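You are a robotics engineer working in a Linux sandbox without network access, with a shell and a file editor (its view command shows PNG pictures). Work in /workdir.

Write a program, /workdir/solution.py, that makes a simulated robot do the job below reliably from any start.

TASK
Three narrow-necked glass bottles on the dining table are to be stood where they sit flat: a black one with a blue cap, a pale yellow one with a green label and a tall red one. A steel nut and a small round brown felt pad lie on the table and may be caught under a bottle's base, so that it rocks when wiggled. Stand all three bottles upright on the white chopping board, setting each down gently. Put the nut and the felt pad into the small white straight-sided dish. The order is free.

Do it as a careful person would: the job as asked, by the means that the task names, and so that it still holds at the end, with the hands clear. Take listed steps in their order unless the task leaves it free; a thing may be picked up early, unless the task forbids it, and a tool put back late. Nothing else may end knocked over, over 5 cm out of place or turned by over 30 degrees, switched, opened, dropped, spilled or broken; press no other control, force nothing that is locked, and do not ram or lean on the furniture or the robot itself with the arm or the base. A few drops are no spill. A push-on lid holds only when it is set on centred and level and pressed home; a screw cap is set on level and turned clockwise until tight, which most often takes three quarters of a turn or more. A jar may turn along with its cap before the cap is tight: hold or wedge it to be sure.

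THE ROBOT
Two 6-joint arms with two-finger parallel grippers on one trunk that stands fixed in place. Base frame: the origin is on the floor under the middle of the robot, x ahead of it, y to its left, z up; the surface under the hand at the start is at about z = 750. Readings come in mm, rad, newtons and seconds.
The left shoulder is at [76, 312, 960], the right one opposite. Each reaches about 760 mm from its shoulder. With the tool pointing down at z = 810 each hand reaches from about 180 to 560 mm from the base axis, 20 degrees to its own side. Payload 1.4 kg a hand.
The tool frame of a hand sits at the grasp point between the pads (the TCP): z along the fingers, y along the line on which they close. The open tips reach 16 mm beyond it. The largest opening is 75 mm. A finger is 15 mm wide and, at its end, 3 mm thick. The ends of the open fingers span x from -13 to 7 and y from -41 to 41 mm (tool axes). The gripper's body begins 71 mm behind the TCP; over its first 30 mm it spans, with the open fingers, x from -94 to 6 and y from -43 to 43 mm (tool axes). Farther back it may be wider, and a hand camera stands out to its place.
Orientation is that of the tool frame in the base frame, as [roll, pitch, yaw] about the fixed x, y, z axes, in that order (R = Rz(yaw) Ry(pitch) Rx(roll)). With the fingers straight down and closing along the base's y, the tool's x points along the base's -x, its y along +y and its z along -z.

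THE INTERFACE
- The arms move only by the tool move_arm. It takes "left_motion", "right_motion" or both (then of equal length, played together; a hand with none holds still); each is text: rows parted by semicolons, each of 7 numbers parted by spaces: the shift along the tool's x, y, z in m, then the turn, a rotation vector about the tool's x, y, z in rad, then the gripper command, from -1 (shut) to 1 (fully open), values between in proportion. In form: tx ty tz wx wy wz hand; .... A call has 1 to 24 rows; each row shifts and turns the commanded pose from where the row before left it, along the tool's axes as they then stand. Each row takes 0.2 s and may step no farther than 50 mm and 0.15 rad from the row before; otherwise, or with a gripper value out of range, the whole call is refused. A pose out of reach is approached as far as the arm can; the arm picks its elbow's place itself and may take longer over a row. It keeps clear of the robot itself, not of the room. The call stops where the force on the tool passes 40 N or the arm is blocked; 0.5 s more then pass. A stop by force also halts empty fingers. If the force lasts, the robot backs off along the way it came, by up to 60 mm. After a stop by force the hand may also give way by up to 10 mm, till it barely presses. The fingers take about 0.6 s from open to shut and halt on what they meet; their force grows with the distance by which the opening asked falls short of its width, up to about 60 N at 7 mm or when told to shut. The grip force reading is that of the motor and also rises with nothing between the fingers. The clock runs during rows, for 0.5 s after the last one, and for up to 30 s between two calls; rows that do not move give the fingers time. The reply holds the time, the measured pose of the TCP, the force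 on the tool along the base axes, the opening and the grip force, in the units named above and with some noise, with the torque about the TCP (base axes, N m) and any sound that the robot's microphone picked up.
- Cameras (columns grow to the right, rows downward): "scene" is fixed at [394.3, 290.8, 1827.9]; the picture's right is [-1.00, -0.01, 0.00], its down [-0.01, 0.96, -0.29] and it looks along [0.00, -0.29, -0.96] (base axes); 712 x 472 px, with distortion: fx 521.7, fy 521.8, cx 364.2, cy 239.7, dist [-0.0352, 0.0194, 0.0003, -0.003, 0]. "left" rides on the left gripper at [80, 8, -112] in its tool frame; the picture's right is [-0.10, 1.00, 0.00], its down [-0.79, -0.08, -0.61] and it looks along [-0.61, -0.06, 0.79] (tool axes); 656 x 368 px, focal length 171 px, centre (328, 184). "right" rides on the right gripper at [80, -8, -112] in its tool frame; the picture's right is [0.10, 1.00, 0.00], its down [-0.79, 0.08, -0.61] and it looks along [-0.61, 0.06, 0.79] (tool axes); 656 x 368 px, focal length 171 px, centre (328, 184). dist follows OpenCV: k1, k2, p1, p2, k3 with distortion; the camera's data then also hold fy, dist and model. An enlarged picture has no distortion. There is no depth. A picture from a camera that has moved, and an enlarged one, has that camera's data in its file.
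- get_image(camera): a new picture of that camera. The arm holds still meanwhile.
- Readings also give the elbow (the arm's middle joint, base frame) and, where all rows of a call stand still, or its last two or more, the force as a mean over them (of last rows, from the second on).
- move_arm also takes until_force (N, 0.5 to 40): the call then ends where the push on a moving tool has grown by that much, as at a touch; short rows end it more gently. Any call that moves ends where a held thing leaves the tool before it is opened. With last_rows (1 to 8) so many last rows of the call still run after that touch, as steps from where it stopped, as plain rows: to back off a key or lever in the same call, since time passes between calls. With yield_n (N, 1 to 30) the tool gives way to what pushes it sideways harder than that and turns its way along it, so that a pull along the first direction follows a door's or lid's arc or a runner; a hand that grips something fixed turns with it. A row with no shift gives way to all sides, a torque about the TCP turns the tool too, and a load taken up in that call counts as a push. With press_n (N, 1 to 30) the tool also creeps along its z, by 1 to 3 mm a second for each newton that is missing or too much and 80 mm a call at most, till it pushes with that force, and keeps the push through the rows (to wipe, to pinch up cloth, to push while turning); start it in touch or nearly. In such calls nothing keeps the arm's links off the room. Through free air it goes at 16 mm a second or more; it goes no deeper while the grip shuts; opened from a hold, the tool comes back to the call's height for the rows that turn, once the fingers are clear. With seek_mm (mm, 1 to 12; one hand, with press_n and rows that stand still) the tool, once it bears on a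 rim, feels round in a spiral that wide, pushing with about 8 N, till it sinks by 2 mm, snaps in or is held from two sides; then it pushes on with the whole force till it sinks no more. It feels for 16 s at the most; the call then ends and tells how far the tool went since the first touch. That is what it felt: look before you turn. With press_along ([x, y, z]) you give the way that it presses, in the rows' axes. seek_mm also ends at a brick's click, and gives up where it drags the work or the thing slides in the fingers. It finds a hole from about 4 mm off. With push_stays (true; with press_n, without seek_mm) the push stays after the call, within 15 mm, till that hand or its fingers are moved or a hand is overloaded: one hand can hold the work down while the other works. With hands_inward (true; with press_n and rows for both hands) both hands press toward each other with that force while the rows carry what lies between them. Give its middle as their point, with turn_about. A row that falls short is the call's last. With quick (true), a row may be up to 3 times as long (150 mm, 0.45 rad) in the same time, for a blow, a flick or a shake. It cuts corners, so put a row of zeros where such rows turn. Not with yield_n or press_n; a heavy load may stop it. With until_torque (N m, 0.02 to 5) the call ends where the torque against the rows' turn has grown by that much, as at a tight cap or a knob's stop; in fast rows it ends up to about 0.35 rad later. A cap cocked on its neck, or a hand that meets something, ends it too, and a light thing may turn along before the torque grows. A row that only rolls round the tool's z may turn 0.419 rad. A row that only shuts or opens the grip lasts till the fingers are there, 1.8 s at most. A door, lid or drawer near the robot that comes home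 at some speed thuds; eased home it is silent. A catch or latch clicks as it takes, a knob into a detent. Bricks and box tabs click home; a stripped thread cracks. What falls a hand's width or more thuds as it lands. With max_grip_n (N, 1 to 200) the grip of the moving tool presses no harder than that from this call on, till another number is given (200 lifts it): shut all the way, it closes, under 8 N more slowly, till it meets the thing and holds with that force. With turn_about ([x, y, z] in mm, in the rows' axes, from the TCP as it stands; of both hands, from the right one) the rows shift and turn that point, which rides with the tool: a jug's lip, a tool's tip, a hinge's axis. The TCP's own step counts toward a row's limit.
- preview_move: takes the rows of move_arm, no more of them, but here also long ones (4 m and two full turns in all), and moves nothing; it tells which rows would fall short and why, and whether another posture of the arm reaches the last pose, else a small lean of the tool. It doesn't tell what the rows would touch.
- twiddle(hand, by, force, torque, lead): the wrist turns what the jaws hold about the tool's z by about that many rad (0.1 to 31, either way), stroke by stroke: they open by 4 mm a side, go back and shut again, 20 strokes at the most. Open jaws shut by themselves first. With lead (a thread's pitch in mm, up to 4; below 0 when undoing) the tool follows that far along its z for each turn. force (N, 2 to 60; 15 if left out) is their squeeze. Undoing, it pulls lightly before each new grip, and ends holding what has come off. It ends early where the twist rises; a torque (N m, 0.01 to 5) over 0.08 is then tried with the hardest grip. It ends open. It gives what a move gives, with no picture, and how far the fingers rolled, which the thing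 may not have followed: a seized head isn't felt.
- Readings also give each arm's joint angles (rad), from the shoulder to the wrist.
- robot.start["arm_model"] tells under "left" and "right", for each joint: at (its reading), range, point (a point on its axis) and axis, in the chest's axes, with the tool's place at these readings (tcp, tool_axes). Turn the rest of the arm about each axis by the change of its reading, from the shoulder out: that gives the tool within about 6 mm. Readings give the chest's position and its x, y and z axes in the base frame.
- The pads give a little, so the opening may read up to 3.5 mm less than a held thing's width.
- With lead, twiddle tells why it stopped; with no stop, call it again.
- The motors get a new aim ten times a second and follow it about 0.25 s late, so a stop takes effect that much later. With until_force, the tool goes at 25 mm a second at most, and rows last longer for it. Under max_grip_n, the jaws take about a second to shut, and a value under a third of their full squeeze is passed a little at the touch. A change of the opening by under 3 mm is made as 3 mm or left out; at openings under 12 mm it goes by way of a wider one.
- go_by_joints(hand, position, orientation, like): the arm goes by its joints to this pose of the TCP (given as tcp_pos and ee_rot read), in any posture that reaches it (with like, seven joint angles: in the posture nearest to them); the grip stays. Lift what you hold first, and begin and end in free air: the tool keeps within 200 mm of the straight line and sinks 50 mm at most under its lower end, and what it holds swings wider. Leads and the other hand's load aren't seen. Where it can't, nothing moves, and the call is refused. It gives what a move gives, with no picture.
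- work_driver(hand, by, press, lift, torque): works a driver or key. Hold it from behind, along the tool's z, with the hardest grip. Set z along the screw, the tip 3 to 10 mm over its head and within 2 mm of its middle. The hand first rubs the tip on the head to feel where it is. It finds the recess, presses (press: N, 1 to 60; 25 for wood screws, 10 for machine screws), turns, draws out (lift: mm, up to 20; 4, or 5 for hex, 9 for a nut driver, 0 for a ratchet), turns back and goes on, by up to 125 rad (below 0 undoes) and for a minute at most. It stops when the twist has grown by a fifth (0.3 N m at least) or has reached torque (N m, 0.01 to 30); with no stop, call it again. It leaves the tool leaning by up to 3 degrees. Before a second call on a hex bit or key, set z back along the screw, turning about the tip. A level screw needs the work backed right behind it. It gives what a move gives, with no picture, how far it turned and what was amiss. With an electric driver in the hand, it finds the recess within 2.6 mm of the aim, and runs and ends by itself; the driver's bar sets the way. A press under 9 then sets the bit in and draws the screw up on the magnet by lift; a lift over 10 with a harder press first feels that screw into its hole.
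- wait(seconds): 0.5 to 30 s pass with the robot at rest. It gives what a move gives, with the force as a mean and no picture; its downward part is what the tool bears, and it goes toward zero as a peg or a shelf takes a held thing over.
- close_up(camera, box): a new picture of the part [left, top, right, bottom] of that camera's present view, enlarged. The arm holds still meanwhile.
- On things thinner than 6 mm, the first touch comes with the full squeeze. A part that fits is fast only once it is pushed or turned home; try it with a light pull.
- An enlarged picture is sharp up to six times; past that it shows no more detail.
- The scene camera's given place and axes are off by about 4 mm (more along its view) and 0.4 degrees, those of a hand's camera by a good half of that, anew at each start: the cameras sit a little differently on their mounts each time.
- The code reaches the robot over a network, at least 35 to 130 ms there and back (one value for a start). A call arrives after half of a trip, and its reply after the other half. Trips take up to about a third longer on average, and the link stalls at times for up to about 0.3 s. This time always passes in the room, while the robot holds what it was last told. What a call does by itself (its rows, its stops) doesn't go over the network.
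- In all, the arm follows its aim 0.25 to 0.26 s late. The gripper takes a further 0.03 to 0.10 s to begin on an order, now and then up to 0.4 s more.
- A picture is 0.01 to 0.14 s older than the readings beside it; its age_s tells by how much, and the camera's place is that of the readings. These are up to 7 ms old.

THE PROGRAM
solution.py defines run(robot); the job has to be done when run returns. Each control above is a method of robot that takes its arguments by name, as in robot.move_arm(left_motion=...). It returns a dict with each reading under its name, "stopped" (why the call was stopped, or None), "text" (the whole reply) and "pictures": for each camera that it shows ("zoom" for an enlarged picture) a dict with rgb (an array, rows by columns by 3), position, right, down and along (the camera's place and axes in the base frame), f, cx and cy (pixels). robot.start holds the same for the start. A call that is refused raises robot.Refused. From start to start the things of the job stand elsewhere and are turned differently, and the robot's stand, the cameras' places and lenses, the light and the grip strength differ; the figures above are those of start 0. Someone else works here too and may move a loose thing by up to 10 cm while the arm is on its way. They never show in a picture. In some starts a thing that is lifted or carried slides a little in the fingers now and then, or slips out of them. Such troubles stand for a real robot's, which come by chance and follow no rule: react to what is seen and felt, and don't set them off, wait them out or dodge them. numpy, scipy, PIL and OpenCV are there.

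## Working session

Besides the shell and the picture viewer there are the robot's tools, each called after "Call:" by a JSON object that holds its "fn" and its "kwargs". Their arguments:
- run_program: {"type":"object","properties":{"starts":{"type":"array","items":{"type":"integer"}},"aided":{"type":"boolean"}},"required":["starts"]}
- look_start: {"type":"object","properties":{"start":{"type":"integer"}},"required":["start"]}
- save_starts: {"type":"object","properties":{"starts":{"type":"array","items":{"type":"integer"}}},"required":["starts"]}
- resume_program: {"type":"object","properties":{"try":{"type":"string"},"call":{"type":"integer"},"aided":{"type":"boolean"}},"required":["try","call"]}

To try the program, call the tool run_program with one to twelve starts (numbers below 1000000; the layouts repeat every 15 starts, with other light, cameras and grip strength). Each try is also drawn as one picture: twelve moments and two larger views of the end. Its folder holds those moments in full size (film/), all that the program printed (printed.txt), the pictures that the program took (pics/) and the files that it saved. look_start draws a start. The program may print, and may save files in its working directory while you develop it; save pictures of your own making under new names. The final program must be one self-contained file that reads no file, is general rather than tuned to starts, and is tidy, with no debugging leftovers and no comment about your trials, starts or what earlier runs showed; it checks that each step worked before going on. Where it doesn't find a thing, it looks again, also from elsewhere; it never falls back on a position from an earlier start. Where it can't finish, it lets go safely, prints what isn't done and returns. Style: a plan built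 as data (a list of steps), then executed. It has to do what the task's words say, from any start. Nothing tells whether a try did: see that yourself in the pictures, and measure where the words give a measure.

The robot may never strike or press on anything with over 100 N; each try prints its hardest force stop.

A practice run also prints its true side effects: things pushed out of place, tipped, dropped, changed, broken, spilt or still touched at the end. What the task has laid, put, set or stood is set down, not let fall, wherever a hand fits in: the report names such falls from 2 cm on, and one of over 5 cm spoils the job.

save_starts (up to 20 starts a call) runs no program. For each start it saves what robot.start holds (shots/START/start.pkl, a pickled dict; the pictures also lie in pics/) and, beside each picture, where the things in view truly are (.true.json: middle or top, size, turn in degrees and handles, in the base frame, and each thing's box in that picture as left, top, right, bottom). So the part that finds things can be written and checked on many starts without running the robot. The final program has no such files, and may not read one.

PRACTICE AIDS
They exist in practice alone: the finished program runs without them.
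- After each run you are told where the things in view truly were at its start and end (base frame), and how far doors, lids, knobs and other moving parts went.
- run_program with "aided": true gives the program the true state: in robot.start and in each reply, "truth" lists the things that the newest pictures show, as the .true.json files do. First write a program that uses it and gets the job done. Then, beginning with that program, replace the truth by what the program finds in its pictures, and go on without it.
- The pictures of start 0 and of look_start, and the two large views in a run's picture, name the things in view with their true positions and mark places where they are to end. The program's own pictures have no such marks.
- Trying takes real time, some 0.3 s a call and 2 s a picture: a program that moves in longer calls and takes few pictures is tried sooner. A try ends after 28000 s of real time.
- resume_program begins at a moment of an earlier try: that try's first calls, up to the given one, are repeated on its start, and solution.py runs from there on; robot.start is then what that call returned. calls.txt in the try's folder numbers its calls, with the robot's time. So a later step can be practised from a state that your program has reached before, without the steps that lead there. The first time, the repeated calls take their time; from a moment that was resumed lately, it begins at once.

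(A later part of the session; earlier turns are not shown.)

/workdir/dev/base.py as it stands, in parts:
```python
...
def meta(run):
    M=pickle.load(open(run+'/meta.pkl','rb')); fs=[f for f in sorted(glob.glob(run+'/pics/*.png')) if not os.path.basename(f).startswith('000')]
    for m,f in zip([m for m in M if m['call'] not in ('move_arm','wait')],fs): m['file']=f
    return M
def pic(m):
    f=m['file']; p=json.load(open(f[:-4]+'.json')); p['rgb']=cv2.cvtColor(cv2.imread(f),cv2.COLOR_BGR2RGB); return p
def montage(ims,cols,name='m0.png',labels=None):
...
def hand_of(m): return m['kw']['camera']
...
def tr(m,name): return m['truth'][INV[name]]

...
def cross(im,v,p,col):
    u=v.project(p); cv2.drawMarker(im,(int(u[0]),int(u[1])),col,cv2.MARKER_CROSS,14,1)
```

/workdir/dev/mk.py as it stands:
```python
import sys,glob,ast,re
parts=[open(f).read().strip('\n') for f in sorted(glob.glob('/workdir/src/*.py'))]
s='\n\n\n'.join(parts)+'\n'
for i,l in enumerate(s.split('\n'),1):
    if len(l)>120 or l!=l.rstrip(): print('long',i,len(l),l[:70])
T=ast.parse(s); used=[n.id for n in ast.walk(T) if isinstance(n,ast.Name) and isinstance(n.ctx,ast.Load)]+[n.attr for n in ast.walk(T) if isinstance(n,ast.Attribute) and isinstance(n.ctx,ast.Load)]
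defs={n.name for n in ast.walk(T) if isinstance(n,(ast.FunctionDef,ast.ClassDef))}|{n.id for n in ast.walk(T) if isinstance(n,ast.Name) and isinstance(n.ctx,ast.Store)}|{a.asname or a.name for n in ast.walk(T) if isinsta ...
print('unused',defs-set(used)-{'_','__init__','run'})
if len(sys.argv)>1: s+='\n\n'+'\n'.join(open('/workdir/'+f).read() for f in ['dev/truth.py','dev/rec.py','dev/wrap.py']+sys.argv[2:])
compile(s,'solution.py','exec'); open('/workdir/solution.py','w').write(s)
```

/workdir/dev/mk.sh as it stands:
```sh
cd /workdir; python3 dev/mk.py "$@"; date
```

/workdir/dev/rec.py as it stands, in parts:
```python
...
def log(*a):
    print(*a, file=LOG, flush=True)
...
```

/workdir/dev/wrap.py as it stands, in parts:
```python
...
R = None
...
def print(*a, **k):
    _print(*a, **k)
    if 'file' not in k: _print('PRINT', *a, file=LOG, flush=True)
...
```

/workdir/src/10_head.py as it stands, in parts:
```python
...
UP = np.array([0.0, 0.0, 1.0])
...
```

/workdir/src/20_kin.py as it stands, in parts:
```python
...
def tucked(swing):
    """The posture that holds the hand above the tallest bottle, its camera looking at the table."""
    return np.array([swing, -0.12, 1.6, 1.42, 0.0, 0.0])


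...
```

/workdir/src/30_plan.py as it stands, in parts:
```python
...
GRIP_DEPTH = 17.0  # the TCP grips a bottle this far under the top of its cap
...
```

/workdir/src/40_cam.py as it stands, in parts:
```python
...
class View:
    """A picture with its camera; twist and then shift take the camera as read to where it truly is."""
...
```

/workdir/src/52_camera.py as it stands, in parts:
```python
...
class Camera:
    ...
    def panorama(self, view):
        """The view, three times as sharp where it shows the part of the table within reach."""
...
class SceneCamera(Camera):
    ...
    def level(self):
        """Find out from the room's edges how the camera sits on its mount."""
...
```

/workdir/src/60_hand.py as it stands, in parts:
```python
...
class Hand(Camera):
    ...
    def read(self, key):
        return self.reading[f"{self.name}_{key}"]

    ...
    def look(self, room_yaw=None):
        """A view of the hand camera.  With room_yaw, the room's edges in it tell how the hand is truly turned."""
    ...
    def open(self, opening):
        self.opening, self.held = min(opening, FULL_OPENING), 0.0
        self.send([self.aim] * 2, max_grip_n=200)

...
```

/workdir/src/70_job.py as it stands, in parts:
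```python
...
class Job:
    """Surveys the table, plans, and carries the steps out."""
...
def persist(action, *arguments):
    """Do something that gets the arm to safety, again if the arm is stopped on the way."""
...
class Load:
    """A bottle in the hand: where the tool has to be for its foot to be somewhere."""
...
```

```bash
cd /workdir; cat > dev/x_slide.py <<'EOF'


# dev test: the first grip of each bottle sits high on the cap, as after a slide
SEEN, HIGH = set(), [0]
_gc = Job.grip_cap
def grip_cap(job, hand, step, top):
    global GRIP_DEPTH
    HIGH[0] = 0 if step.name in SEEN else {'black bottle': 8, 'yellow bottle': 19, 'red bottle': 14}[step.name]
    SEEN.add(step.name); GRIP_DEPTH = 17 - HIGH[0]; log('HIGH', HIGH[0])
    try: _gc(job, hand, step, top)
    finally: GRIP_DEPTH = 17.0
Job.grip_cap = grip_cap
_li = Load.__init__
def li(self, bottle, lever, axes): _li(self, bottle, lever - HIGH[0]*UP, axes)
Load.__init__ = li
EOF
sh dev/mk.sh dev dev/x_slide.py; grep -n "SEARCH\|SURVEY\|scores" runs/019_start211/log.txt | head -20 | cut -c1-250; cat src/20_kin.py
```

```text
unused set()
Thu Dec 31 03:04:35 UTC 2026
1:SEARCH {'yellow bottle'}
2:      scores boa 0.88 dis 0.94 bot 0.97 bot 0.20 bot 0.90 sma 0.92 sma 0.94 boa 0.40 dis 0.46 bot 0.65 bot 0.24 bot 0.47 sma 0.59 sma 0.94
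3:      scores boa 0.33 dis 0.44 bot 0.73 bot 0.66 bot 0.16 sma 0.86 sma 0.78
4: 28 SURVEY dis [ 310 -129]2 bla [412 216]2 yel [ 557 -395]237 red [551 230]2 fel [ 485 -300]3 nut [325  60]3 board (array([632.,  56.]), 3, 140) clutter 20
12:SEARCH {'yellow bottle'}
13:      scores boa 0.87 dis 0.94 bot 0.97 bot 0.20 bot 0.90 sma 0.90 sma 0.94 boa 0.52 dis 0.82 bot 0.97 bot 0.24 bot 0.89 sma 0.85 sma 0.94
14:      scores boa 0.67 dis 0.89 bot 0.55 bot 0.52 bot 0.52 sma 0.89 sma 0.93
15:      scores boa 0.64 dis 0.70 bot 0.73 bot 0.25 bot 0.30 sma 0.81 sma 0.94
16:      scores boa 0.73 dis 0.53 bot 0.72 bot 0.32 bot 0.83 sma 0.79 sma 0.94
17: 73 SURVEY dis [ 310 -129]2 bla [412 216]2 yel - red [551 230]2 fel [ 485 -300]3 nut [325  60]3 board (array([632.,  56.]), 3, 140) clutter 20
31:SEARCH {'yellow bottle'}
32:      scores boa 0.86 dis 0.94 bot 0.92 bot 0.19 bot 0.91 sma 0.91 sma 0.94 boa 0.62 dis 0.96 bot 0.39 bot 0.24 bot 0.76 sma 0.35 sma 0.94
33:      scores boa 0.52 dis 0.82 bot 0.86 bot 0.49 bot 0.42 sma 0.90 sma 0.94
34:      scores boa 0.38 dis 0.61 bot 0.48 bot 0.20 bot 0.25 sma 0.43 sma 0.54
35:      scores boa 0.69 dis 0.93 bot 0.92 bot 0.57 bot 0.82 sma 0.84 sma 0.93
36:143 SURVEY dis [ 310 -129]2 bla [549 105]3 yel [ 339 -326]9 red [551 229]3 fel [ 485 -300]3 nut [325  60]3 board (array([632.,  56.]), 3, 140) clutter 20
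52:190 SURVEY dis [ 310 -129]2 bla [549 105]3 yel [557  22]2 red [551 229]3 fel [ 485 -300]3 nut [325  60]3 board (array([632.,  56.]), 3, 140) clutter 17
53:      scores boa 0.86 dis 0.94 bot 0.93 bot 0.80 bot 0.92 sma 0.91 sma 0.94
67:231 SURVEY dis [ 310 -129]2 bla [549 105]3 yel [557  22]2 red [642  81]3 fel [ 485 -300]3 nut [325  60]3 board (array([632.,  56.]), 3, 140) clutter 17
68:      scores boa 0.84 dis 0.94 bot 0.92 bot 0.81 bot 0.93 sma 0.90 sma 0.94
# ---------------------------------------------------------------- the arms' geometry

ARM_BASE = {"left": np.array([60.0, 300.0, 960.0]), "right": np.array([60.0, -300.0, 960.0])}
SHOULDER, UPPER_ARM, FOREARM, FOREARM_BEND, WRIST = 20.0, 264.0, 252.2, 0.2402, 74.0
TOOL_LENGTH, TOOL_OFFSET, TIP, FULL_OPENING = 166.3, 44.0, 16.0, 75.0
CAMERA = np.array([80.0, 0.0, -112.0])  # the hand camera in tool axes
JOINT_LOW = np.array([-2.0, -1.536, 0.035, -1.536, -1.536, -2.059])
JOINT_HIGH = np.array([2.0, 2.059, 3.054, 1.536, 1.536, 2.059])
STAND_EDGE = np.array([150.0, 860.0])  # x and z of the upper front edge of the robot's stand
PARK_SWING = {"left": 1.25, "right": -1.25}


def tucked(swing):
    """The posture that holds the hand above the tallest bottle, its camera looking at the table."""
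    return np.array([swing, -0.12, 1.6, 1.42, 0.0, 0.0])


def tool_axes(yaw, pitch):
    """Tool axes (columns) with the fingers pitched down by pitch and closing level."""
    yaw, pitch = np.broadcast_arrays(yaw, pitch)
    z = at_height(heading(yaw) * np.cos(pitch)[..., None], -np.sin(pitch))
    y = at_height(heading(yaw + np.pi / 2), 0.0)
    return np.stack([np.cross(y, z), y, z], -1)


def arm_points(hand, q):
    """Shoulder, elbow, wrist, TCP and tool axes for joint angles q (..., 6)."""
    out = at_height(heading(q[..., 0]), 0.0)

    def leaning(angle):
        return np.sin(angle)[..., None] * out + np.cos(angle)[..., None] * UP

    shoulder = ARM_BASE[hand] + SHOULDER * out
    elbow = shoulder + UPPER_ARM * leaning(q[..., 1])
    wrist = elbow + FOREARM * leaning(q[..., 1] + q[..., 2] - FOREARM_BEND)
    link = leaning(q[..., 1:4].sum(-1))
    hinge = np.cross(link, np.cross(UP, out))
    z = link * np.cos(q[..., 4:5]) + np.cross(hinge, link) * np.sin(q[..., 4:5])
    x = -hinge * np.cos(q[..., 5:6]) - np.cross(z, hinge) * np.sin(q[..., 5:6])
    tcp = wrist + WRIST * link + TOOL_LENGTH * z + TOOL_OFFSET * x
    return shoulder, elbow, wrist, tcp, np.stack([x, np.cross(z, x), z], -1)


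def joints_for(hand, tcp, axes):
    """Joint angles for tool poses, and the reach left over (below 0: out of reach)."""
    x, z = axes[..., 0], axes[..., 2]
    centre = tcp - TOOL_LENGTH * z - TOOL_OFFSET * x - ARM_BASE[hand]
    swing = np.arctan2(centre[..., 1], centre[..., 0])
    out = at_height(heading(swing), 0.0)
    lean = np.arctan2((z * out).sum(-1), z[..., 2]) % (2 * np.pi)
    link = np.sin(lean)[..., None] * out + np.cos(lean)[..., None] * UP
    span = centre - WRIST * link - SHOULDER * out
    length = np.linalg.norm(span, axis=-1)
    at_shoulder = np.arccos(np.clip((UPPER_ARM**2 + length**2 - FOREARM**2) / (2 * UPPER_ARM * length), -1, 1))
    at_elbow = np.arccos(np.clip((UPPER_ARM**2 + FOREARM**2 - length**2) / (2 * UPPER_ARM * FOREARM), -1, 1))
    q1 = np.arctan2((span * out).sum(-1), span[..., 2]) - at_shoulder
    q2 = np.pi - at_elbow + FOREARM_BEND
    hinge = np.cross(link, np.cross(UP, out))
    q4 = np.arctan2((np.cross(link, z) * hinge).sum(-1), (link * z).sum(-1))
    q5 = np.arctan2(-(np.cross(hinge, x) * z).sum(-1), -(hinge * x).sum(-1))
    return np.stack([swing, q1, q2, lean - q1 - q2, q4, q5], -1), UPPER_ARM + FOREARM - length


def hand_spheres(opening):
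    """Spheres (x, y, z, radius in tool axes) that wrap the hand and its camera."""
    finger = [(-1, 1, 9, 7), (-7, 4, -6, 12), (-5, 8, -26, 13), (-25, 8, -24, 13), (-8, 13, -50, 16),
              (-36, 12, -45, 16), (-62, 13, -50, 15), (-86, 14, -57, 14)]
    body = [(-16, 24, -78, 26), (-72, 24, -80, 28)]
    pairs = [(x, y + opening / 2, z, r) for x, y, z, r in finger] + body
    middle = [(-44, 0, -112, 34), (-44, 0, -160, 40), (5, 0, -115, 14), (30, 0, -115, 14), (55, 0, -115, 14),
              (84, 0, -115, 26)]
    return np.array(pairs + [(x, -y, z, r) for x, y, z, r in pairs] + middle, float)


def arm_spheres(hand, q, opening=FULL_OPENING):
    """Centres and radii of spheres round the hand, the wrist's motor and, as the last six, the forearm."""
    _, elbow, wrist, tcp, axes = arm_points(hand, q)
    spheres = hand_spheres(opening)
    link = (tcp - axes @ (TOOL_OFFSET, 0, TOOL_LENGTH) - wrist) / WRIST
    outward = np.cross(link, at_height(heading(q[..., 0] + np.pi / 2), 0.0))
    motor = [wrist + along * link + out * outward for along, out in ((35, 0), (40, 48), (WRIST, 52))]
    forearm = [wrist + share * (elbow - wrist) for share in np.linspace(0, 1, 6)]
    centres = [tcp[..., None, :] + spheres[:, :3] @ np.swapaxes(axes, -1, -2), np.stack(motor + forearm, -2)]
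    return np.concatenate(centres, -2), np.concatenate([spheres[:, 3], [39.0] * 3, [48.0] * 6])


def clearance(hand, q, posts, opening=FULL_OPENING):
    """Least gap between the arm at q (..., 6) and upright posts (x, y, radius, top)."""
    if len(posts) == 0:
        return np.full(q.shape[:-1], 999.0)
    centres, radii = arm_spheres(hand, q, opening)
    aside = np.hypot(centres[..., 0, None] - posts[:, 0], centres[..., 1, None] - posts[:, 1]) - posts[:, 2]
    above = centres[..., 2, None] - posts[:, 3]
    gap = np.hypot(np.maximum(aside, 0), np.maximum(above, 0)) + np.minimum(np.maximum(aside, above), 0)
    return (gap.min(-1) - radii).min(-1)


def own_clearance(hand, q):
    """Least gap between the hand and the robot's own upper arm, shoulder and stand."""
    centres, radii = arm_spheres(hand, q)
    centres, radii = centres[..., :-6, :], radii[:-6]
    shoulder, elbow = (point[..., None, :] for point in arm_points(hand, q)[:2])
    along = np.clip(((centres - shoulder) * (elbow - shoulder)).sum(-1, keepdims=True) / UPPER_ARM**2, 0, 1)
    upper_arm = np.linalg.norm(centres - shoulder - along * (elbow - shoulder), axis=-1) - 52
    offset = centres - ARM_BASE[hand]
    mount = np.hypot(np.linalg.norm(offset[..., :2], axis=-1), np.maximum(offset[..., 2], 0)) - 70
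    stand = np.linalg.norm(np.maximum(centres[..., ::2] - STAND_EDGE, 0), axis=-1) - 10
    return (np.minimum(np.minimum(upper_arm, mount), stand) - radii).min(-1)
```

Call:
{"fn": "run_program", "kwargs": {"starts": [230,217,2], "aided": true}}

```text
start 230: the program ran to its end; ended at 324 s after 275 calls; force stops 0; side effects: none; picture: runs/021_start230/film.png
truly, at the start (base frame, mm): soy sauce bottle middle [342.0, 70.0, 835.0], turned -180.0 degrees; chopping board middle [590.0, -80.0, 755.0], turned -90.0 degrees; steel nut middle [323.0, 169.0, 753.0], turned 43.0 degrees; ramekin middle [297.0, -146.0, 773.0], turned 167.0 degrees; salad dressing bottle middle [487.0, -390.0, 845.0], turned 154.0 degrees; felt pad middle [343.0, -302.0, 752.0], turned -94.0 degrees; rosehip syrup bottle middle [712.0, 180.0, 875.0], turned -117.0 degrees
truly, at the end (base frame, mm): soy sauce bottle middle [547.0, -14.0, 846.0], turned -172.0 degrees; chopping board middle [590.0, -80.0, 755.0], turned -90.0 degrees; steel nut middle [297.0, -142.0, 760.0], turned 4.0 degrees; ramekin middle [297.0, -146.0, 773.0], turned 167.0 degrees; salad dressing bottle middle [545.0, -106.0, 856.0], turned 157.0 degrees; felt pad middle [286.0, -153.0, 756.0], turned -1.0 degrees; rosehip syrup bottle middle [630.0, 13.0, 886.0], turned -164.0 degrees
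yellow bottle: the bottle has slid in the fingers
red bottle: the bottle has slid in the fingers
Done: the bottles stand on the board, and the nut and the felt pad lie in the dish.

start 217: the program ran to its end; ended at 333 s after 273 calls; force stops 0; side effects: none; picture: runs/021_start217/film.png
truly, at the start (base frame, mm): soy sauce bottle middle [288.0, 222.0, 835.0], turned 125.0 degrees; chopping board middle [586.0, -7.0, 755.0], turned -85.0 degrees; steel nut middle [415.0, 263.0, 753.0], turned 127.0 degrees; ramekin middle [390.0, 53.0, 773.0], turned -115.0 degrees; salad dressing bottle middle [513.0, -271.0, 845.0], turned 51.0 degrees; felt pad middle [394.0, -36.0, 752.0], turned 79.0 degrees; rosehip syrup bottle middle [524.0, 311.0, 875.0], turned -72.0 degrees
truly, at the end (base frame, mm): soy sauce bottle middle [544.0, 64.0, 846.0], turned 96.0 degrees; chopping board middle [586.0, -7.0, 755.0], turned -85.0 degrees; steel nut middle [389.0, 56.0, 761.0], turned 93.0 degrees; ramekin middle [390.0, 53.0, 773.0], turned -115.0 degrees; salad dressing bottle middle [547.0, -58.0, 856.0], turned 44.0 degrees; felt pad middle [387.0, 56.0, 756.0], turned 162.0 degrees; rosehip syrup bottle middle [626.0, 11.0, 886.0], turned -130.0 degrees
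yellow bottle: the bottle has slid in the fingers
red bottle: the bottle has slid in the fingers
Done: the bottles stand on the board, and the nut and the felt pad lie in the dish.

start 2: the program ran to its end; ended at 319 s after 295 calls; force stops 0; side effects: none; picture: runs/021_start2/film.png
truly, at the start (base frame, mm): soy sauce bottle middle [404.0, 244.0, 835.0], turned 100.0 degrees; chopping board middle [590.0, -30.0, 755.0], turned -90.0 degrees; steel nut middle [277.0, 132.0, 753.0], turned 101.0 degrees; ramekin middle [395.0, 31.0, 773.0], turned -24.0 degrees; salad dressing bottle middle [389.0, -339.0, 845.0], turned 61.0 degrees; felt pad middle [400.0, -110.0, 752.0], turned -23.0 degrees; rosehip syrup bottle middle [505.0, 256.0, 875.0], turned 96.0 degrees; used cereal bowl middle [600.0, 400.0, 780.0], turned -90.0 degrees
truly, at the end (base frame, mm): soy sauce bottle middle [548.0, 52.0, 846.0], turned 84.0 degrees; chopping board middle [590.0, -30.0, 755.0], turned -90.0 degrees; steel nut middle [392.0, 36.0, 761.0], turned 98.0 degrees; ramekin middle [395.0, 31.0, 773.0], turned -24.0 degrees; salad dressing bottle middle [554.0, -58.0, 856.0], turned 63.0 degrees; felt pad middle [395.0, 27.0, 756.0], turned -8.0 degrees; rosehip syrup bottle middle [629.0, 1.0, 886.0], turned 101.0 degrees
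yellow bottle: the bottle has slid in the fingers
red bottle: the left hand lost its grip
red bottle: the left hand lost its grip
Done: the bottles stand on the board, and the nut and the felt pad lie in the dish.
```

```bash
cd /workdir; for s in 230 2; do grep -v "scores\|SURVEY" runs/021_start$s/log.txt | grep -v " sight \| at  " | head -60 | cut -c1-150; echo; done
```

```text
== yellow bottle right [ 30. -12.  21.] [ 552. -108.] 8
HIGH 19
 23 shut      [ 493.1 -390.2  939.8] e [-0.2 -0.5  0.4] w 0.0 0.1 op 30.9 | [ 487 -390  750  940] t0
 25 taken     [ 493.  -390.9  943.6] e [-0.2 -0.7 -1.2] w 5.3 5.3 op 30.9 | [ 485 -390  751  942] t1
 28 sl 18 0.84 foot 758 [ 495.1 -390.   946. ] e [ 2.3 -0.2  2.6] w 4.9 5.0 op 30.9 | [ 489 -390  755  945] t0
 30 sl 19 0.84 foot 756 [ 494.9 -389.7  945.7] e [ 2.3 -0.2  2.6] w 4.9 5.0 op 30.9 | [ 489 -390  755  945] t0
 33 to open   [ 491.7 -391.   939. ] e [-1.4 -0.8 -0.3] w 0.0 -0.1 op 30.9 | [ 486 -391  750  940] t0
 34 opened    [ 492.  -390.5  939.3] e [-1.1 -0.3 -0. ] w 0.0 -0.1 op 59.8 | [ 487 -392  750  940] t0
PRINT yellow bottle: the bottle has slid in the fingers
 34 TROUBLE   [ 492.  -390.5  939.3] e [-1.1 -0.3 -0. ] w 0.0 -0.1 op 59.8 | [ 487 -392  750  940] t0
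 34 to open   [ 492.  -390.5  939.3] e [0. 0. 0.] w 0.0 -0.5 op 59.8 | [ 487 -392  750  940] t0
 35 opened    [ 491.7 -390.3  939.4] e [-0.3  0.2  0.1] w 0.0 -0.5 op 75.1 | [ 487 -392  750  940] t0
 36 backed    [ 426.1 -376.3  980.8] e [ 2.1 -0.6  1.3] w 0.0 -0.1 op 75.1 | [ 487 -392  750  940] t0
== yellow bottle right [30. 18. 21.] [ 552. -108.] 10
HIGH 0
 56 shut      [ 492.3 -393.6  923.5] e [-0.1 -1.1 -0.2] w 0.0 0.4 op 30.9 | [ 487 -392  750  941] t1
 58 taken     [ 494.7 -395.2  931.2] e [ 2.3 -1.7  2.7] w 5.5 5.5 op 30.9 | [ 490 -393  756  947] t0
 61 sl 0 0.87 foot 773 [ 493.2 -392.9  946.7] e [1.3 0.7 0.7] w 5.1 5.1 op 30.9 | [ 489 -392  772  963] t0
 65 sl 0 0.88 foot 774 [ 515.4 -281.7  947.2] e [-0.  -0.5  1.2] w 4.5 4.6 op 30.9 | [ 511 -281  774  964] t0
 68 sl 0 0.87 foot 770 [ 516.5 -261.3  943.5] e [-3.1  0.2 -2.7] w 5.0 5.0 op 30.9 | [ 511 -261  769  960] t1
 71 sl 0 0.84 foot 772 [ 537.5 -168.1  945.3] e [-1.9 -0.5 -0.9] w 5.2 5.2 op 30.9 | [ 533 -165  773  963] t0
 75 sl 0 0.89 foot 775 [ 550.8 -110.   948.4] e [-0.4  0.   1.8] w 4.6 4.6 op 30.9 | [ 547 -107  775  965] t1
 78 to open   [ 550.2 -109.6  933.5] e [-0.9 -0.1 -1. ] w 0.0 0.2 op 30.9 | [ 546 -106  761  951] t0
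 79 opened    [ 550.1 -109.6  933.5] e [-1.  -0.1 -1. ] w 0.0 0.4 op 59.8 | [ 545 -106  761  951] t0
== red bottle left [ 20. -11. -31.] [632. -44.] 7
HIGH 14
102 shut      [711.  177.5 997.5] e [-1.   0.6  0.7] w 0.0 -0.1 op 30.6 | [ 712  180  750 1000] t0
103 taken     [ 710.8  178.4 1001.8] e [-0.2  0.9 -0.7] w 5.7 5.7 op 30.6 | [ 711  180  750 1000] t0
107 sl 13 0.90 foot 755 [ 708.3  178.  1000.9] e [-1.5  0.4 -3.6] w 6.9 7.0 op 30.6 | [ 707  181  750 1002] t1
109 sl 13 0.91 foot 754 [ 708.  178. 1000.] e [-1.5  0.4 -3.6] w 6.9 7.0 op 30.6 | [ 707  181  750 1002] t1
112 to open   [712.2 177.5 994.6] e [ 1.2  0.  -1.8] w 0.0 -0.6 op 30.6 | [ 716  180  750 1000] t0
113 opened    [712.1 177.3 995. ] e [ 1.1 -0.2 -1.3] w 0.0 -0.7 op 59.8 | [ 717  179  750 1000] t0
PRINT red bottle: the bottle has slid in the fingers
113 TROUBLE   [712.1 177.3 995. ] e [ 1.1 -0.2 -1.3] w 0.0 -0.7 op 59.8 | [ 717  179  750 1000] t0
113 to open   [712.1 177.3 995. ] e [ 0. -0.  0.] w 0.0 -1.2 op 59.8 | [ 717  179  750 1000] t0
114 opened    [712.1 177.1 995. ] e [ 0.  -0.2  0. ] w 0.0 -1.2 op 74.8 | [ 717  179  750 1000] t0
115 backed    [ 636.7  190.5 1016.3] e [-1.2 -0.4 -5.8] w 0.0 0.2 op 74.8 | [ 717  179  750 1000] t0
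== black bottle left [ 30. -39. -32.] [552. -12.] 6
HIGH 8
135 shut      [346.8  66.4 911.9] e [ 0.8 -1.5  0.2] w 0.0 -0.6 op 30.3 | [342  70 750 920] t0
137 taken     [349.1  64.5 921.7] e [ 2.1 -1.8  4.9] w 4.2 4.2 op 30.3 | [343  66 758 929] t1
140 sl 8 0.87 foot 766 [348.6  65.3 927.8] e [ 1.9 -1.2  1.3] w 2.9 3.0 op 30.3 | [343  67 764 935] t1
143 sl 7 0.91 foot 773 [448.4  28.6 933.3] e [-1.9  1.9 -1.4] w 3.2 3.2 op 30.3 | [441  30 772 943] t1
147 sl 6 0.93 foot 774 [553.5 -12.  934.5] e [-0.3  0.8  1.7] w 3.5 3.5 op 29.6 | [545 -12 775 946] t1
150 to open   [554.4 -12.6 919.1] e [ 0.2  0.4 -2. ] w 0.0 -0.3 op 29.6 | [546 -13 761 932] t1
151 opened    [553.6 -13.6 919.4] e [-0.6 -0.6 -1.7] w 0.0 -0.2 op 59.8 | [547 -14 761 931] t0
== red bottle left [ 10.  19. -27.] [632.   4.] 10
HIGH 0
174 shut      [716.6 177.1 984.3] e [-1.  -0.2  1.8] w 0.0 -0.3 op 30.9 | [ 717  179  750 1000] t0
175 taken     [717.  177.8 988.7] e [ 0.4  0.7 -0.6] w 6.2 6.2 op 30.9 | [ 717  179  750 1000] t0
181 sl 3 0.78 foot 764 [ 716.7  176.7 1001.4] e [ 0.8 -0.2 -3.3] w 7.5 7.5 op 30.9 | [ 716  180  763 1014] t1
184 sl 3 0.73 foot 775 [ 682.3  107.4 1012. ] e [ 0.2 -0.5  2.7] w 8.0 8.0 op 30.9 | [ 683  112  775 1026] t0
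188 sl 4 0.90 foot 775 [ 666.3   72.6 1013.2] e [ 0.9 -0.8  3.7] w 7.5 7.5 op 30.9 | [ 669   76  776 1028] t1
192 sl 3 0.90 foot 773 [ 632.6    3.6 1010. ] e [ 1.4 -0.5 -0.9] w 7.6 7.6 op 30.9 | [ 634    8  774 1024] t0
195 to open   [628.    5.8 992.3] e [-3.2  1.4 -5.8] w 0.0 0.4 op 30.6 | [ 630   12  761 1012] t1
196 opened    [628.2   6.3 992.6] e [-3.   1.9 -5.5] w 0.0 0.4 op 59.8 | [ 630   14  761 1011] t0
== felt pad right [-61.  90.  32.  84.]  5
219 touched   [ 347.5 -305.3  768.1] e [-1.9 -0.3  9.9] w 0.0 -3.4 op 49.6 | [ 343 -302  750  754] t0
222 shut      [ 348.8 -305.9  766.5] e [-1.2 -0.3 10. ] w 0.0 -4.3 op 21.1 | [ 342 -303  750  754] t0
228 to open   [ 292.6 -152.8  772.6] e [-2.1 -0.9  1.9] w 0.0 -3.3 op 21.1 | [ 287 -153  754  760] t5

== felt pad right [30. 90. 45. 76.]  0
 22 touched   [ 400.6 -104.7  766.2] e [0.7 0.2 8.2] w 0.0 -3.5 op 49.9 | [ 400 -110  750  754] t0
 25 shut      [ 401.5 -104.9  766. ] e [ 1.5 -0.4  8.2] w 0.0 -3.6 op 21.1 | [ 401 -112  750  754] t0
 32 to open   [386.4  31.7 774.7] e [1.1 1.6 3.5] w 0.0 -0.9 op 21.1 | [394  27 755 766] t15
 33 opened    [386.   31.4 772.8] e [0.7 1.3 1.6] w 0.0 -0.8 op 28.1 | [394  28 754 758] t0
== yellow bottle right [40. -5. 27.] [552. -52.] 9
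HIGH 19
 57 shut      [ 389.1 -334.4  939.8] e [ 0.5  0.8 -1.1] w 0.0 -0.4 op 31.0 | [ 389 -340  750  940] t0
 59 taken     [ 391.5 -335.   948.1] e [ 2.4 -0.7  3.3] w 5.0 5.0 op 31.0 | [ 391 -339  756  947] t1
 62 sl 14 0.79 foot 760 [ 391.  -333.9  944.8] e [2.3 0.4 1.6] w 4.9 4.9 op 31.0 | [ 390 -340  755  945] t0
 64 sl 15 0.82 foot 759 [ 390.9 -334.   944.6] e [2.3 0.4 1.6] w 4.9 4.9 op 31.0 | [ 390 -340  755  945] t0
 67 to open   [ 391.7 -335.8  939. ] e [ 2.5 -1.5  3.6] w 0.0 -0.5 op 31.0 | [ 392 -339  750  941] t1
 68 opened    [ 392.1 -335.2  939.4] e [ 2.9 -0.9  4. ] w 0.0 -0.6 op 60.0 | [ 392 -338  750  940] t0
PRINT yellow bottle: the bottle has slid in the fingers
 68 TROUBLE   [ 392.1 -335.2  939.4] e [ 2.9 -0.9  4. ] w 0.0 -0.6 op 60.0 | [ 392 -338  750  940] t0
 68 to open   [ 392.1 -335.2  939.4] e [0. 0. 0.] w 0.0 0.1 op 60.0 | [ 392 -338  750  940] t0
 69 opened    [ 392.1 -335.2  939.4] e [0. 0. 0.] w 0.0 0.1 op 74.9 | [ 392 -338  750  940] t0
 70 backed    [ 328.6 -332.5  990.7] e [-1.6 -2.1  0.7] w 0.0 0.2 op 74.9 | [ 392 -338  750  940] t0
== yellow bottle right [30. 25. 27.] [552. -52.] 10
HIGH 0
 90 shut      [ 391.4 -332.6  922.4] e [-0.8  0.9 -1.5] w 0.0 0.4 op 31.0 | [ 392 -338  750  940] t0
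 92 taken     [ 395.1 -334.3  930.4] e [ 3.7 -1.8  3.1] w 5.6 5.6 op 31.0 | [ 396 -340  756  947] t1
 95 sl 0 0.76 foot 774 [ 392.3 -333.4  946.8] e [ 1.3 -0.5  2. ] w 5.3 5.3 op 31.0 | [ 393 -338  773  964] t1
 98 sl 0 0.78 foot 774 [ 447.5 -234.5  946.6] e [-0.1  0.3  2.3] w 5.0 5.0 op 31.0 | [ 449 -241  775  965] t0
101 sl 0 0.80 foot 772 [ 457.5 -218.1  944.8] e [ 0.1 -0.5 -0.2] w 5.3 5.3 op 31.0 | [ 459 -224  773  964] t0
104 sl 0 0.84 foot 774 [ 502.4 -134.8  946.3] e [-2.  -0.8  1.4] w 4.9 4.9 op 31.0 | [ 506 -142  776  966] t0
108 sl 0 0.85 foot 774 [550.7 -51.3 946.5] e [-1.4  1.2  2. ] w 4.9 4.9 op 31.0 | [555 -58 777 967] t0
111 to open   [549.7 -52.1 928.8] e [-2.  -0.9 -4.6] w 0.0 0.1 op 31.0 | [554 -57 761 951] t0
112 opened    [549.7 -52.1 929. ] e [-2.  -0.9 -4.4] w 0.0 0.1 op 60.0 | [554 -58 761 951] t0
== red bottle left [ 30.  -5. -27.] [632.  12.] 7
HIGH 14
135 shut      [510.4 260.3 997.7] e [ 3.3 -0.4  1.1] w 0.0 -0.3 op 31.0 | [ 505  257  750 1001] t1
   STOP 138 stopped in row 3 (left hand): the held thing left the tool; the commanded pose is now the measured one
PRINT red bottle: the left hand lost its grip
139 TROUBLE   [ 533.8  257.7 1073.4] e [-0. -0.  0.] w 0.0 -0.1 op 0.0 | [ 508  256  750 1000] t0
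139 to open   [ 533.8  257.7 1073.4] e [-0. -0.  0.] w 0.0 -0.1 op 0.0 | [ 508  256  750 1000] t0
140 opened    [ 533.8  257.7 1073.4] e [-0. -0.  0.] w 0.0 0.0 op 74.9 | [ 508  256  750 1000] t0
141 backed    [ 457.1  264.4 1096.4] e [-0.3 -0.1  0.3] w 0.0 -0.4 op 74.9 | [ 508  256  750 1000] t0
== red bottle left [ 30.  26. -27.] [632.  12.] 9
HIGH 0
162 shut      [512.5 263.9 984.8] e [2.  0.9 1.7] w 0.0 0.2 op 31.0 | [ 508  257  750 1000] t0
PRINT red bottle: the left hand lost its grip
165 TROUBLE   [ 536.3  262.2 1042.3] e [ 0. -0.  0.] w 0.0 1.3 op 0.0 | [ 512  256  750 1000] t0
165 to open   [ 536.3  262.2 1042.3] e [ 0. -0.  0.] w 0.0 1.3 op 0.0 | [ 512  256  750 1000] t0
166 opened    [ 537.5  262.8 1049.5] e [1.3 0.6 7.1] w 0.0 0.3 op 74.9 | [ 512  256  750 1000] t0
167 backed    [ 469.   232.2 1075.2] e [ 0.4 -0.4 -1.3] w 0.0 -0.0 op 74.9 | [ 512  256  750 1000] t0
== red bottle left [ 30. -34. -27.] [632.  12.] 9
HIGH 0
187 shut      [515.7 263.9 986.7] e [ 0.1 -1.1  3.6] w 0.0 -0.3 op 31.2 | [ 513  257  750 1000] t0
189 taken     [517.2 262.8 993.2] e [ 1.6 -1.1  1.4] w 7.0 7.0 op 31.2 | [ 514  256  754 1005] t0
193 sl 0 0.87 foot 769 [ 515.3  263.5 1005.8] e [ 0.  -0.1 -3.3] w 6.7 6.7 op 31.2 | [ 512  256  767 1018] t1
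196 sl 0 0.88 foot 773 [ 553.7  173.7 1009.7] e [-2.7 -0.3  1.6] w 7.2 7.3 op 31.2 | [ 550  167  772 1023] t1
199 sl 0 0.91 foot 777 [ 564.6  155.4 1013.4] e [-0.6 -0.6  4.1] w 7.3 7.3 op 31.2 | [ 562  147  776 1026] t0
204 sl 0 0.86 foot 771 [ 628.8   13.  1007.7] e [-2.4  1.8 -1.4] w 7.3 7.3 op 31.2 | [ 624    5  767 1019] t1
208 to open   [633.8  11.5 997.9] e [ 2.3 -0.   0.2] w 0.0 -0.3 op 31.2 | [ 630    1  761 1011] t0
209 opened    [633.6  11.2 997.6] e [ 2.1 -0.3 -0.1] w 0.0 -0.4 op 60.0 | [ 629    1  761 1011] t0
== black bottle left [ 30.  -8. -26.] [552.  60.] 6
HIGH 8
232 shut      [407.7 249.3 913.2] e [ 1.4 -1.6  2. ] w 0.0 0.2 op 31.2 | [404 245 750 920] t0
234 taken     [409.2 248.5 922.3] e [ 1.5 -0.8  4. ] w 4.0 4.0 op 31.2 | [406 244 758 929] t1
```

```bash
cd /workdir; cat > dev/t_search.py <<'EOF'
exec(open('/workdir/dev/base.py').read())
M=meta('/workdir/runs/019_start211')
ims=[];lab=[]
for m in M:
    if m['call']=='get_image' and m['tag']=='survey' and m['n']<145:
        p=pic(m); im=p['rgb'].copy(); v=View(p)
        t=tr(m,'yellow bottle'); cross(im,v,np.r_[t['centre'][:2],940],(255,0,0))
        ims.append(cv2.resize(im,(492,int(492*im.shape[0]/im.shape[1])))[:276]); lab.append(f"{m['n']} {hand_of(m)} {np.round(v.position)}")
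print(len(ims)); montage(ims,3,labels=lab)
EOF
python3 dev/t_search.py
```

```text
13
```

View /workdir/m0.png

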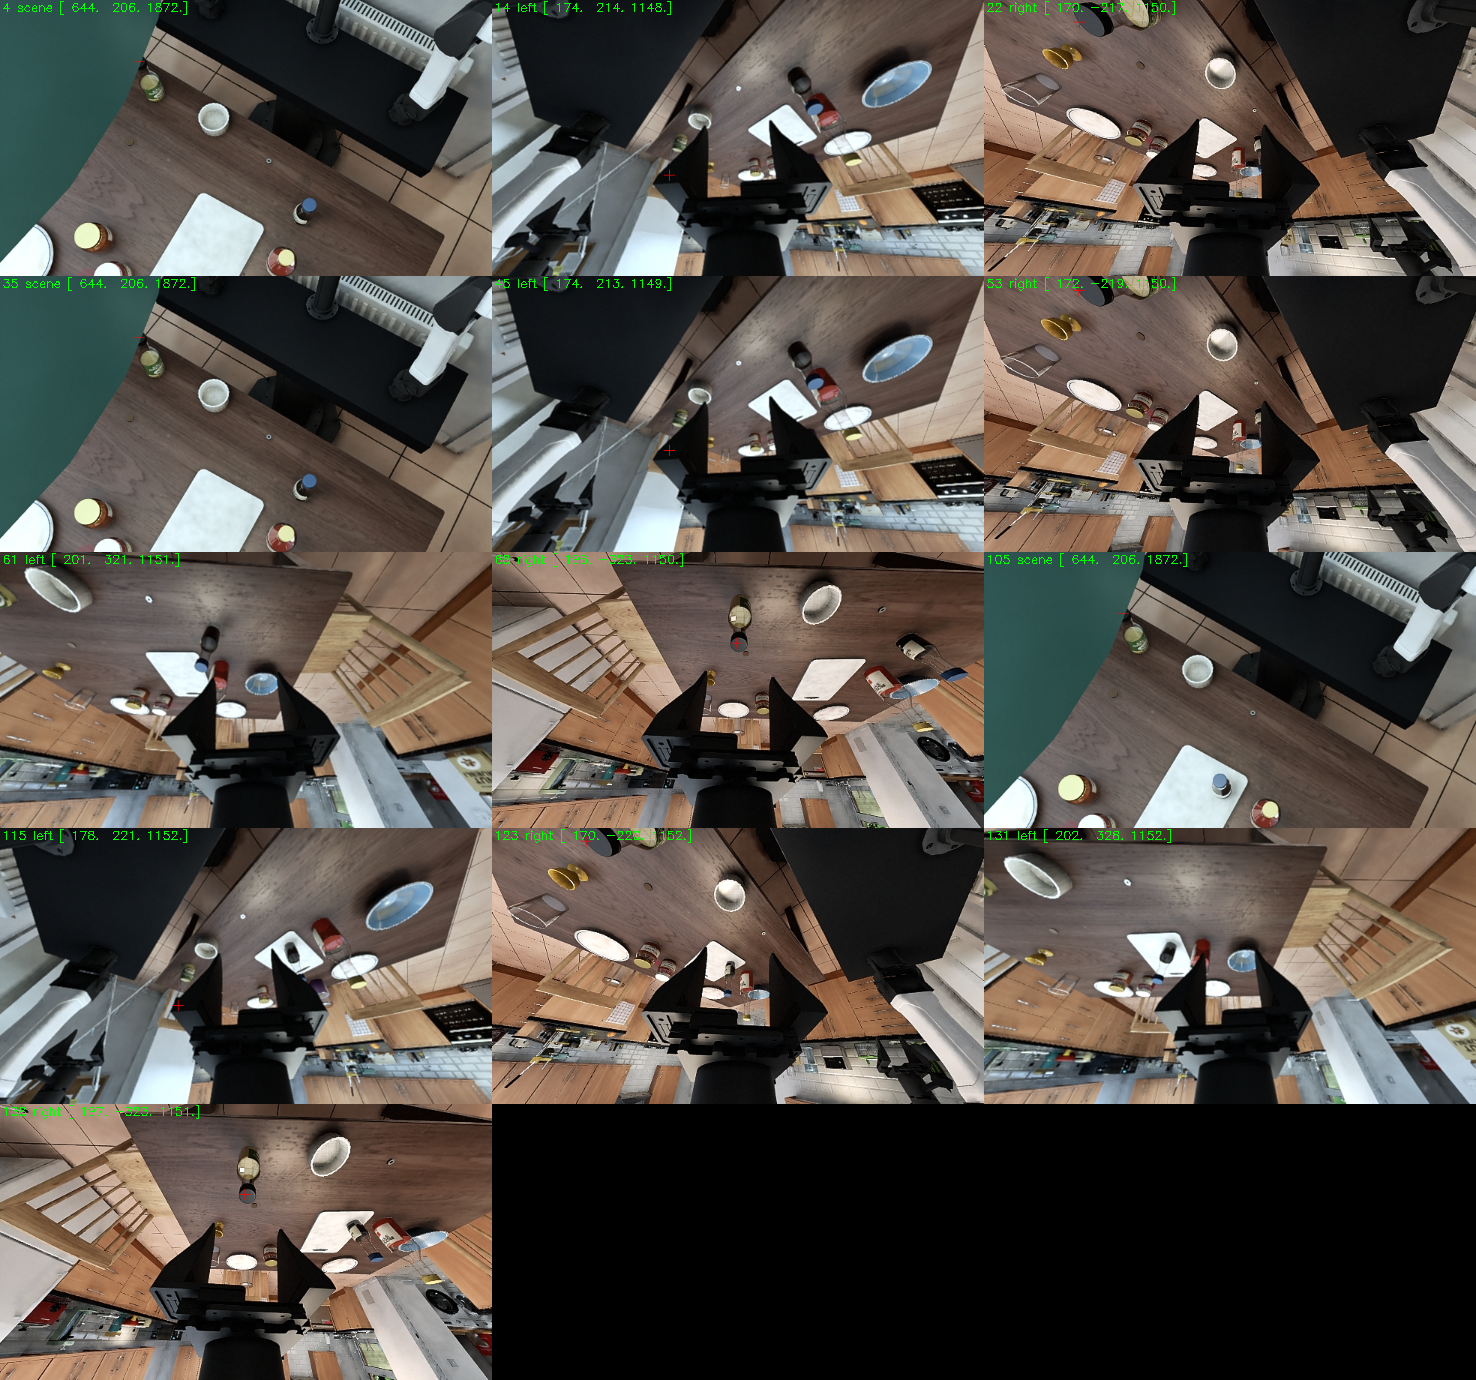

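```bash
cd /workdir; cat > dev/x_look.py <<'EOF'


# dev: only the lookouts, saved as panoramas
def _work(job):
    for hand in job.hands.values():
        persist(job.swing_aside, hand)
    job.scene.level(); out = []
    view = job.scene.panorama(job.scene.look())
    out.append(('scene', 0, view))
    for name, sign in (('left', 1), ('right', -1)):
        hand = job.hands[name]
        for swing in (0.45, 0.05, -0.35, -0.75):
            persist(hand.travel, tucked(sign*swing), np.zeros((0, 4)))
            out.append((name, sign*swing, hand.panorama(hand.look(job.scene.room_yaw))))
        persist(job.park, hand)
    pickle.dump(([(n, s, {**v.__dict__, 'rgb': cv2.imencode('.jpg', v.rgb, [1, 97, cv2.IMWRITE_JPEG_SAMPLING_FACTOR, cv2.IMWRITE_JPEG_SAMPLING_FACTOR_444])[1]}) for n, s, v in out], R.truth), open('views.pkl', 'wb'))
Job.work = _work
Job.report = lambda job: None
EOF
sh dev/mk.sh dev dev/x_look.py; df -h /workdir | tail -1; nproc
```

```text
unused set()
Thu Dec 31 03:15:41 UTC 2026
/dev/vda        252G  6.2G   75G   8% /
2
```

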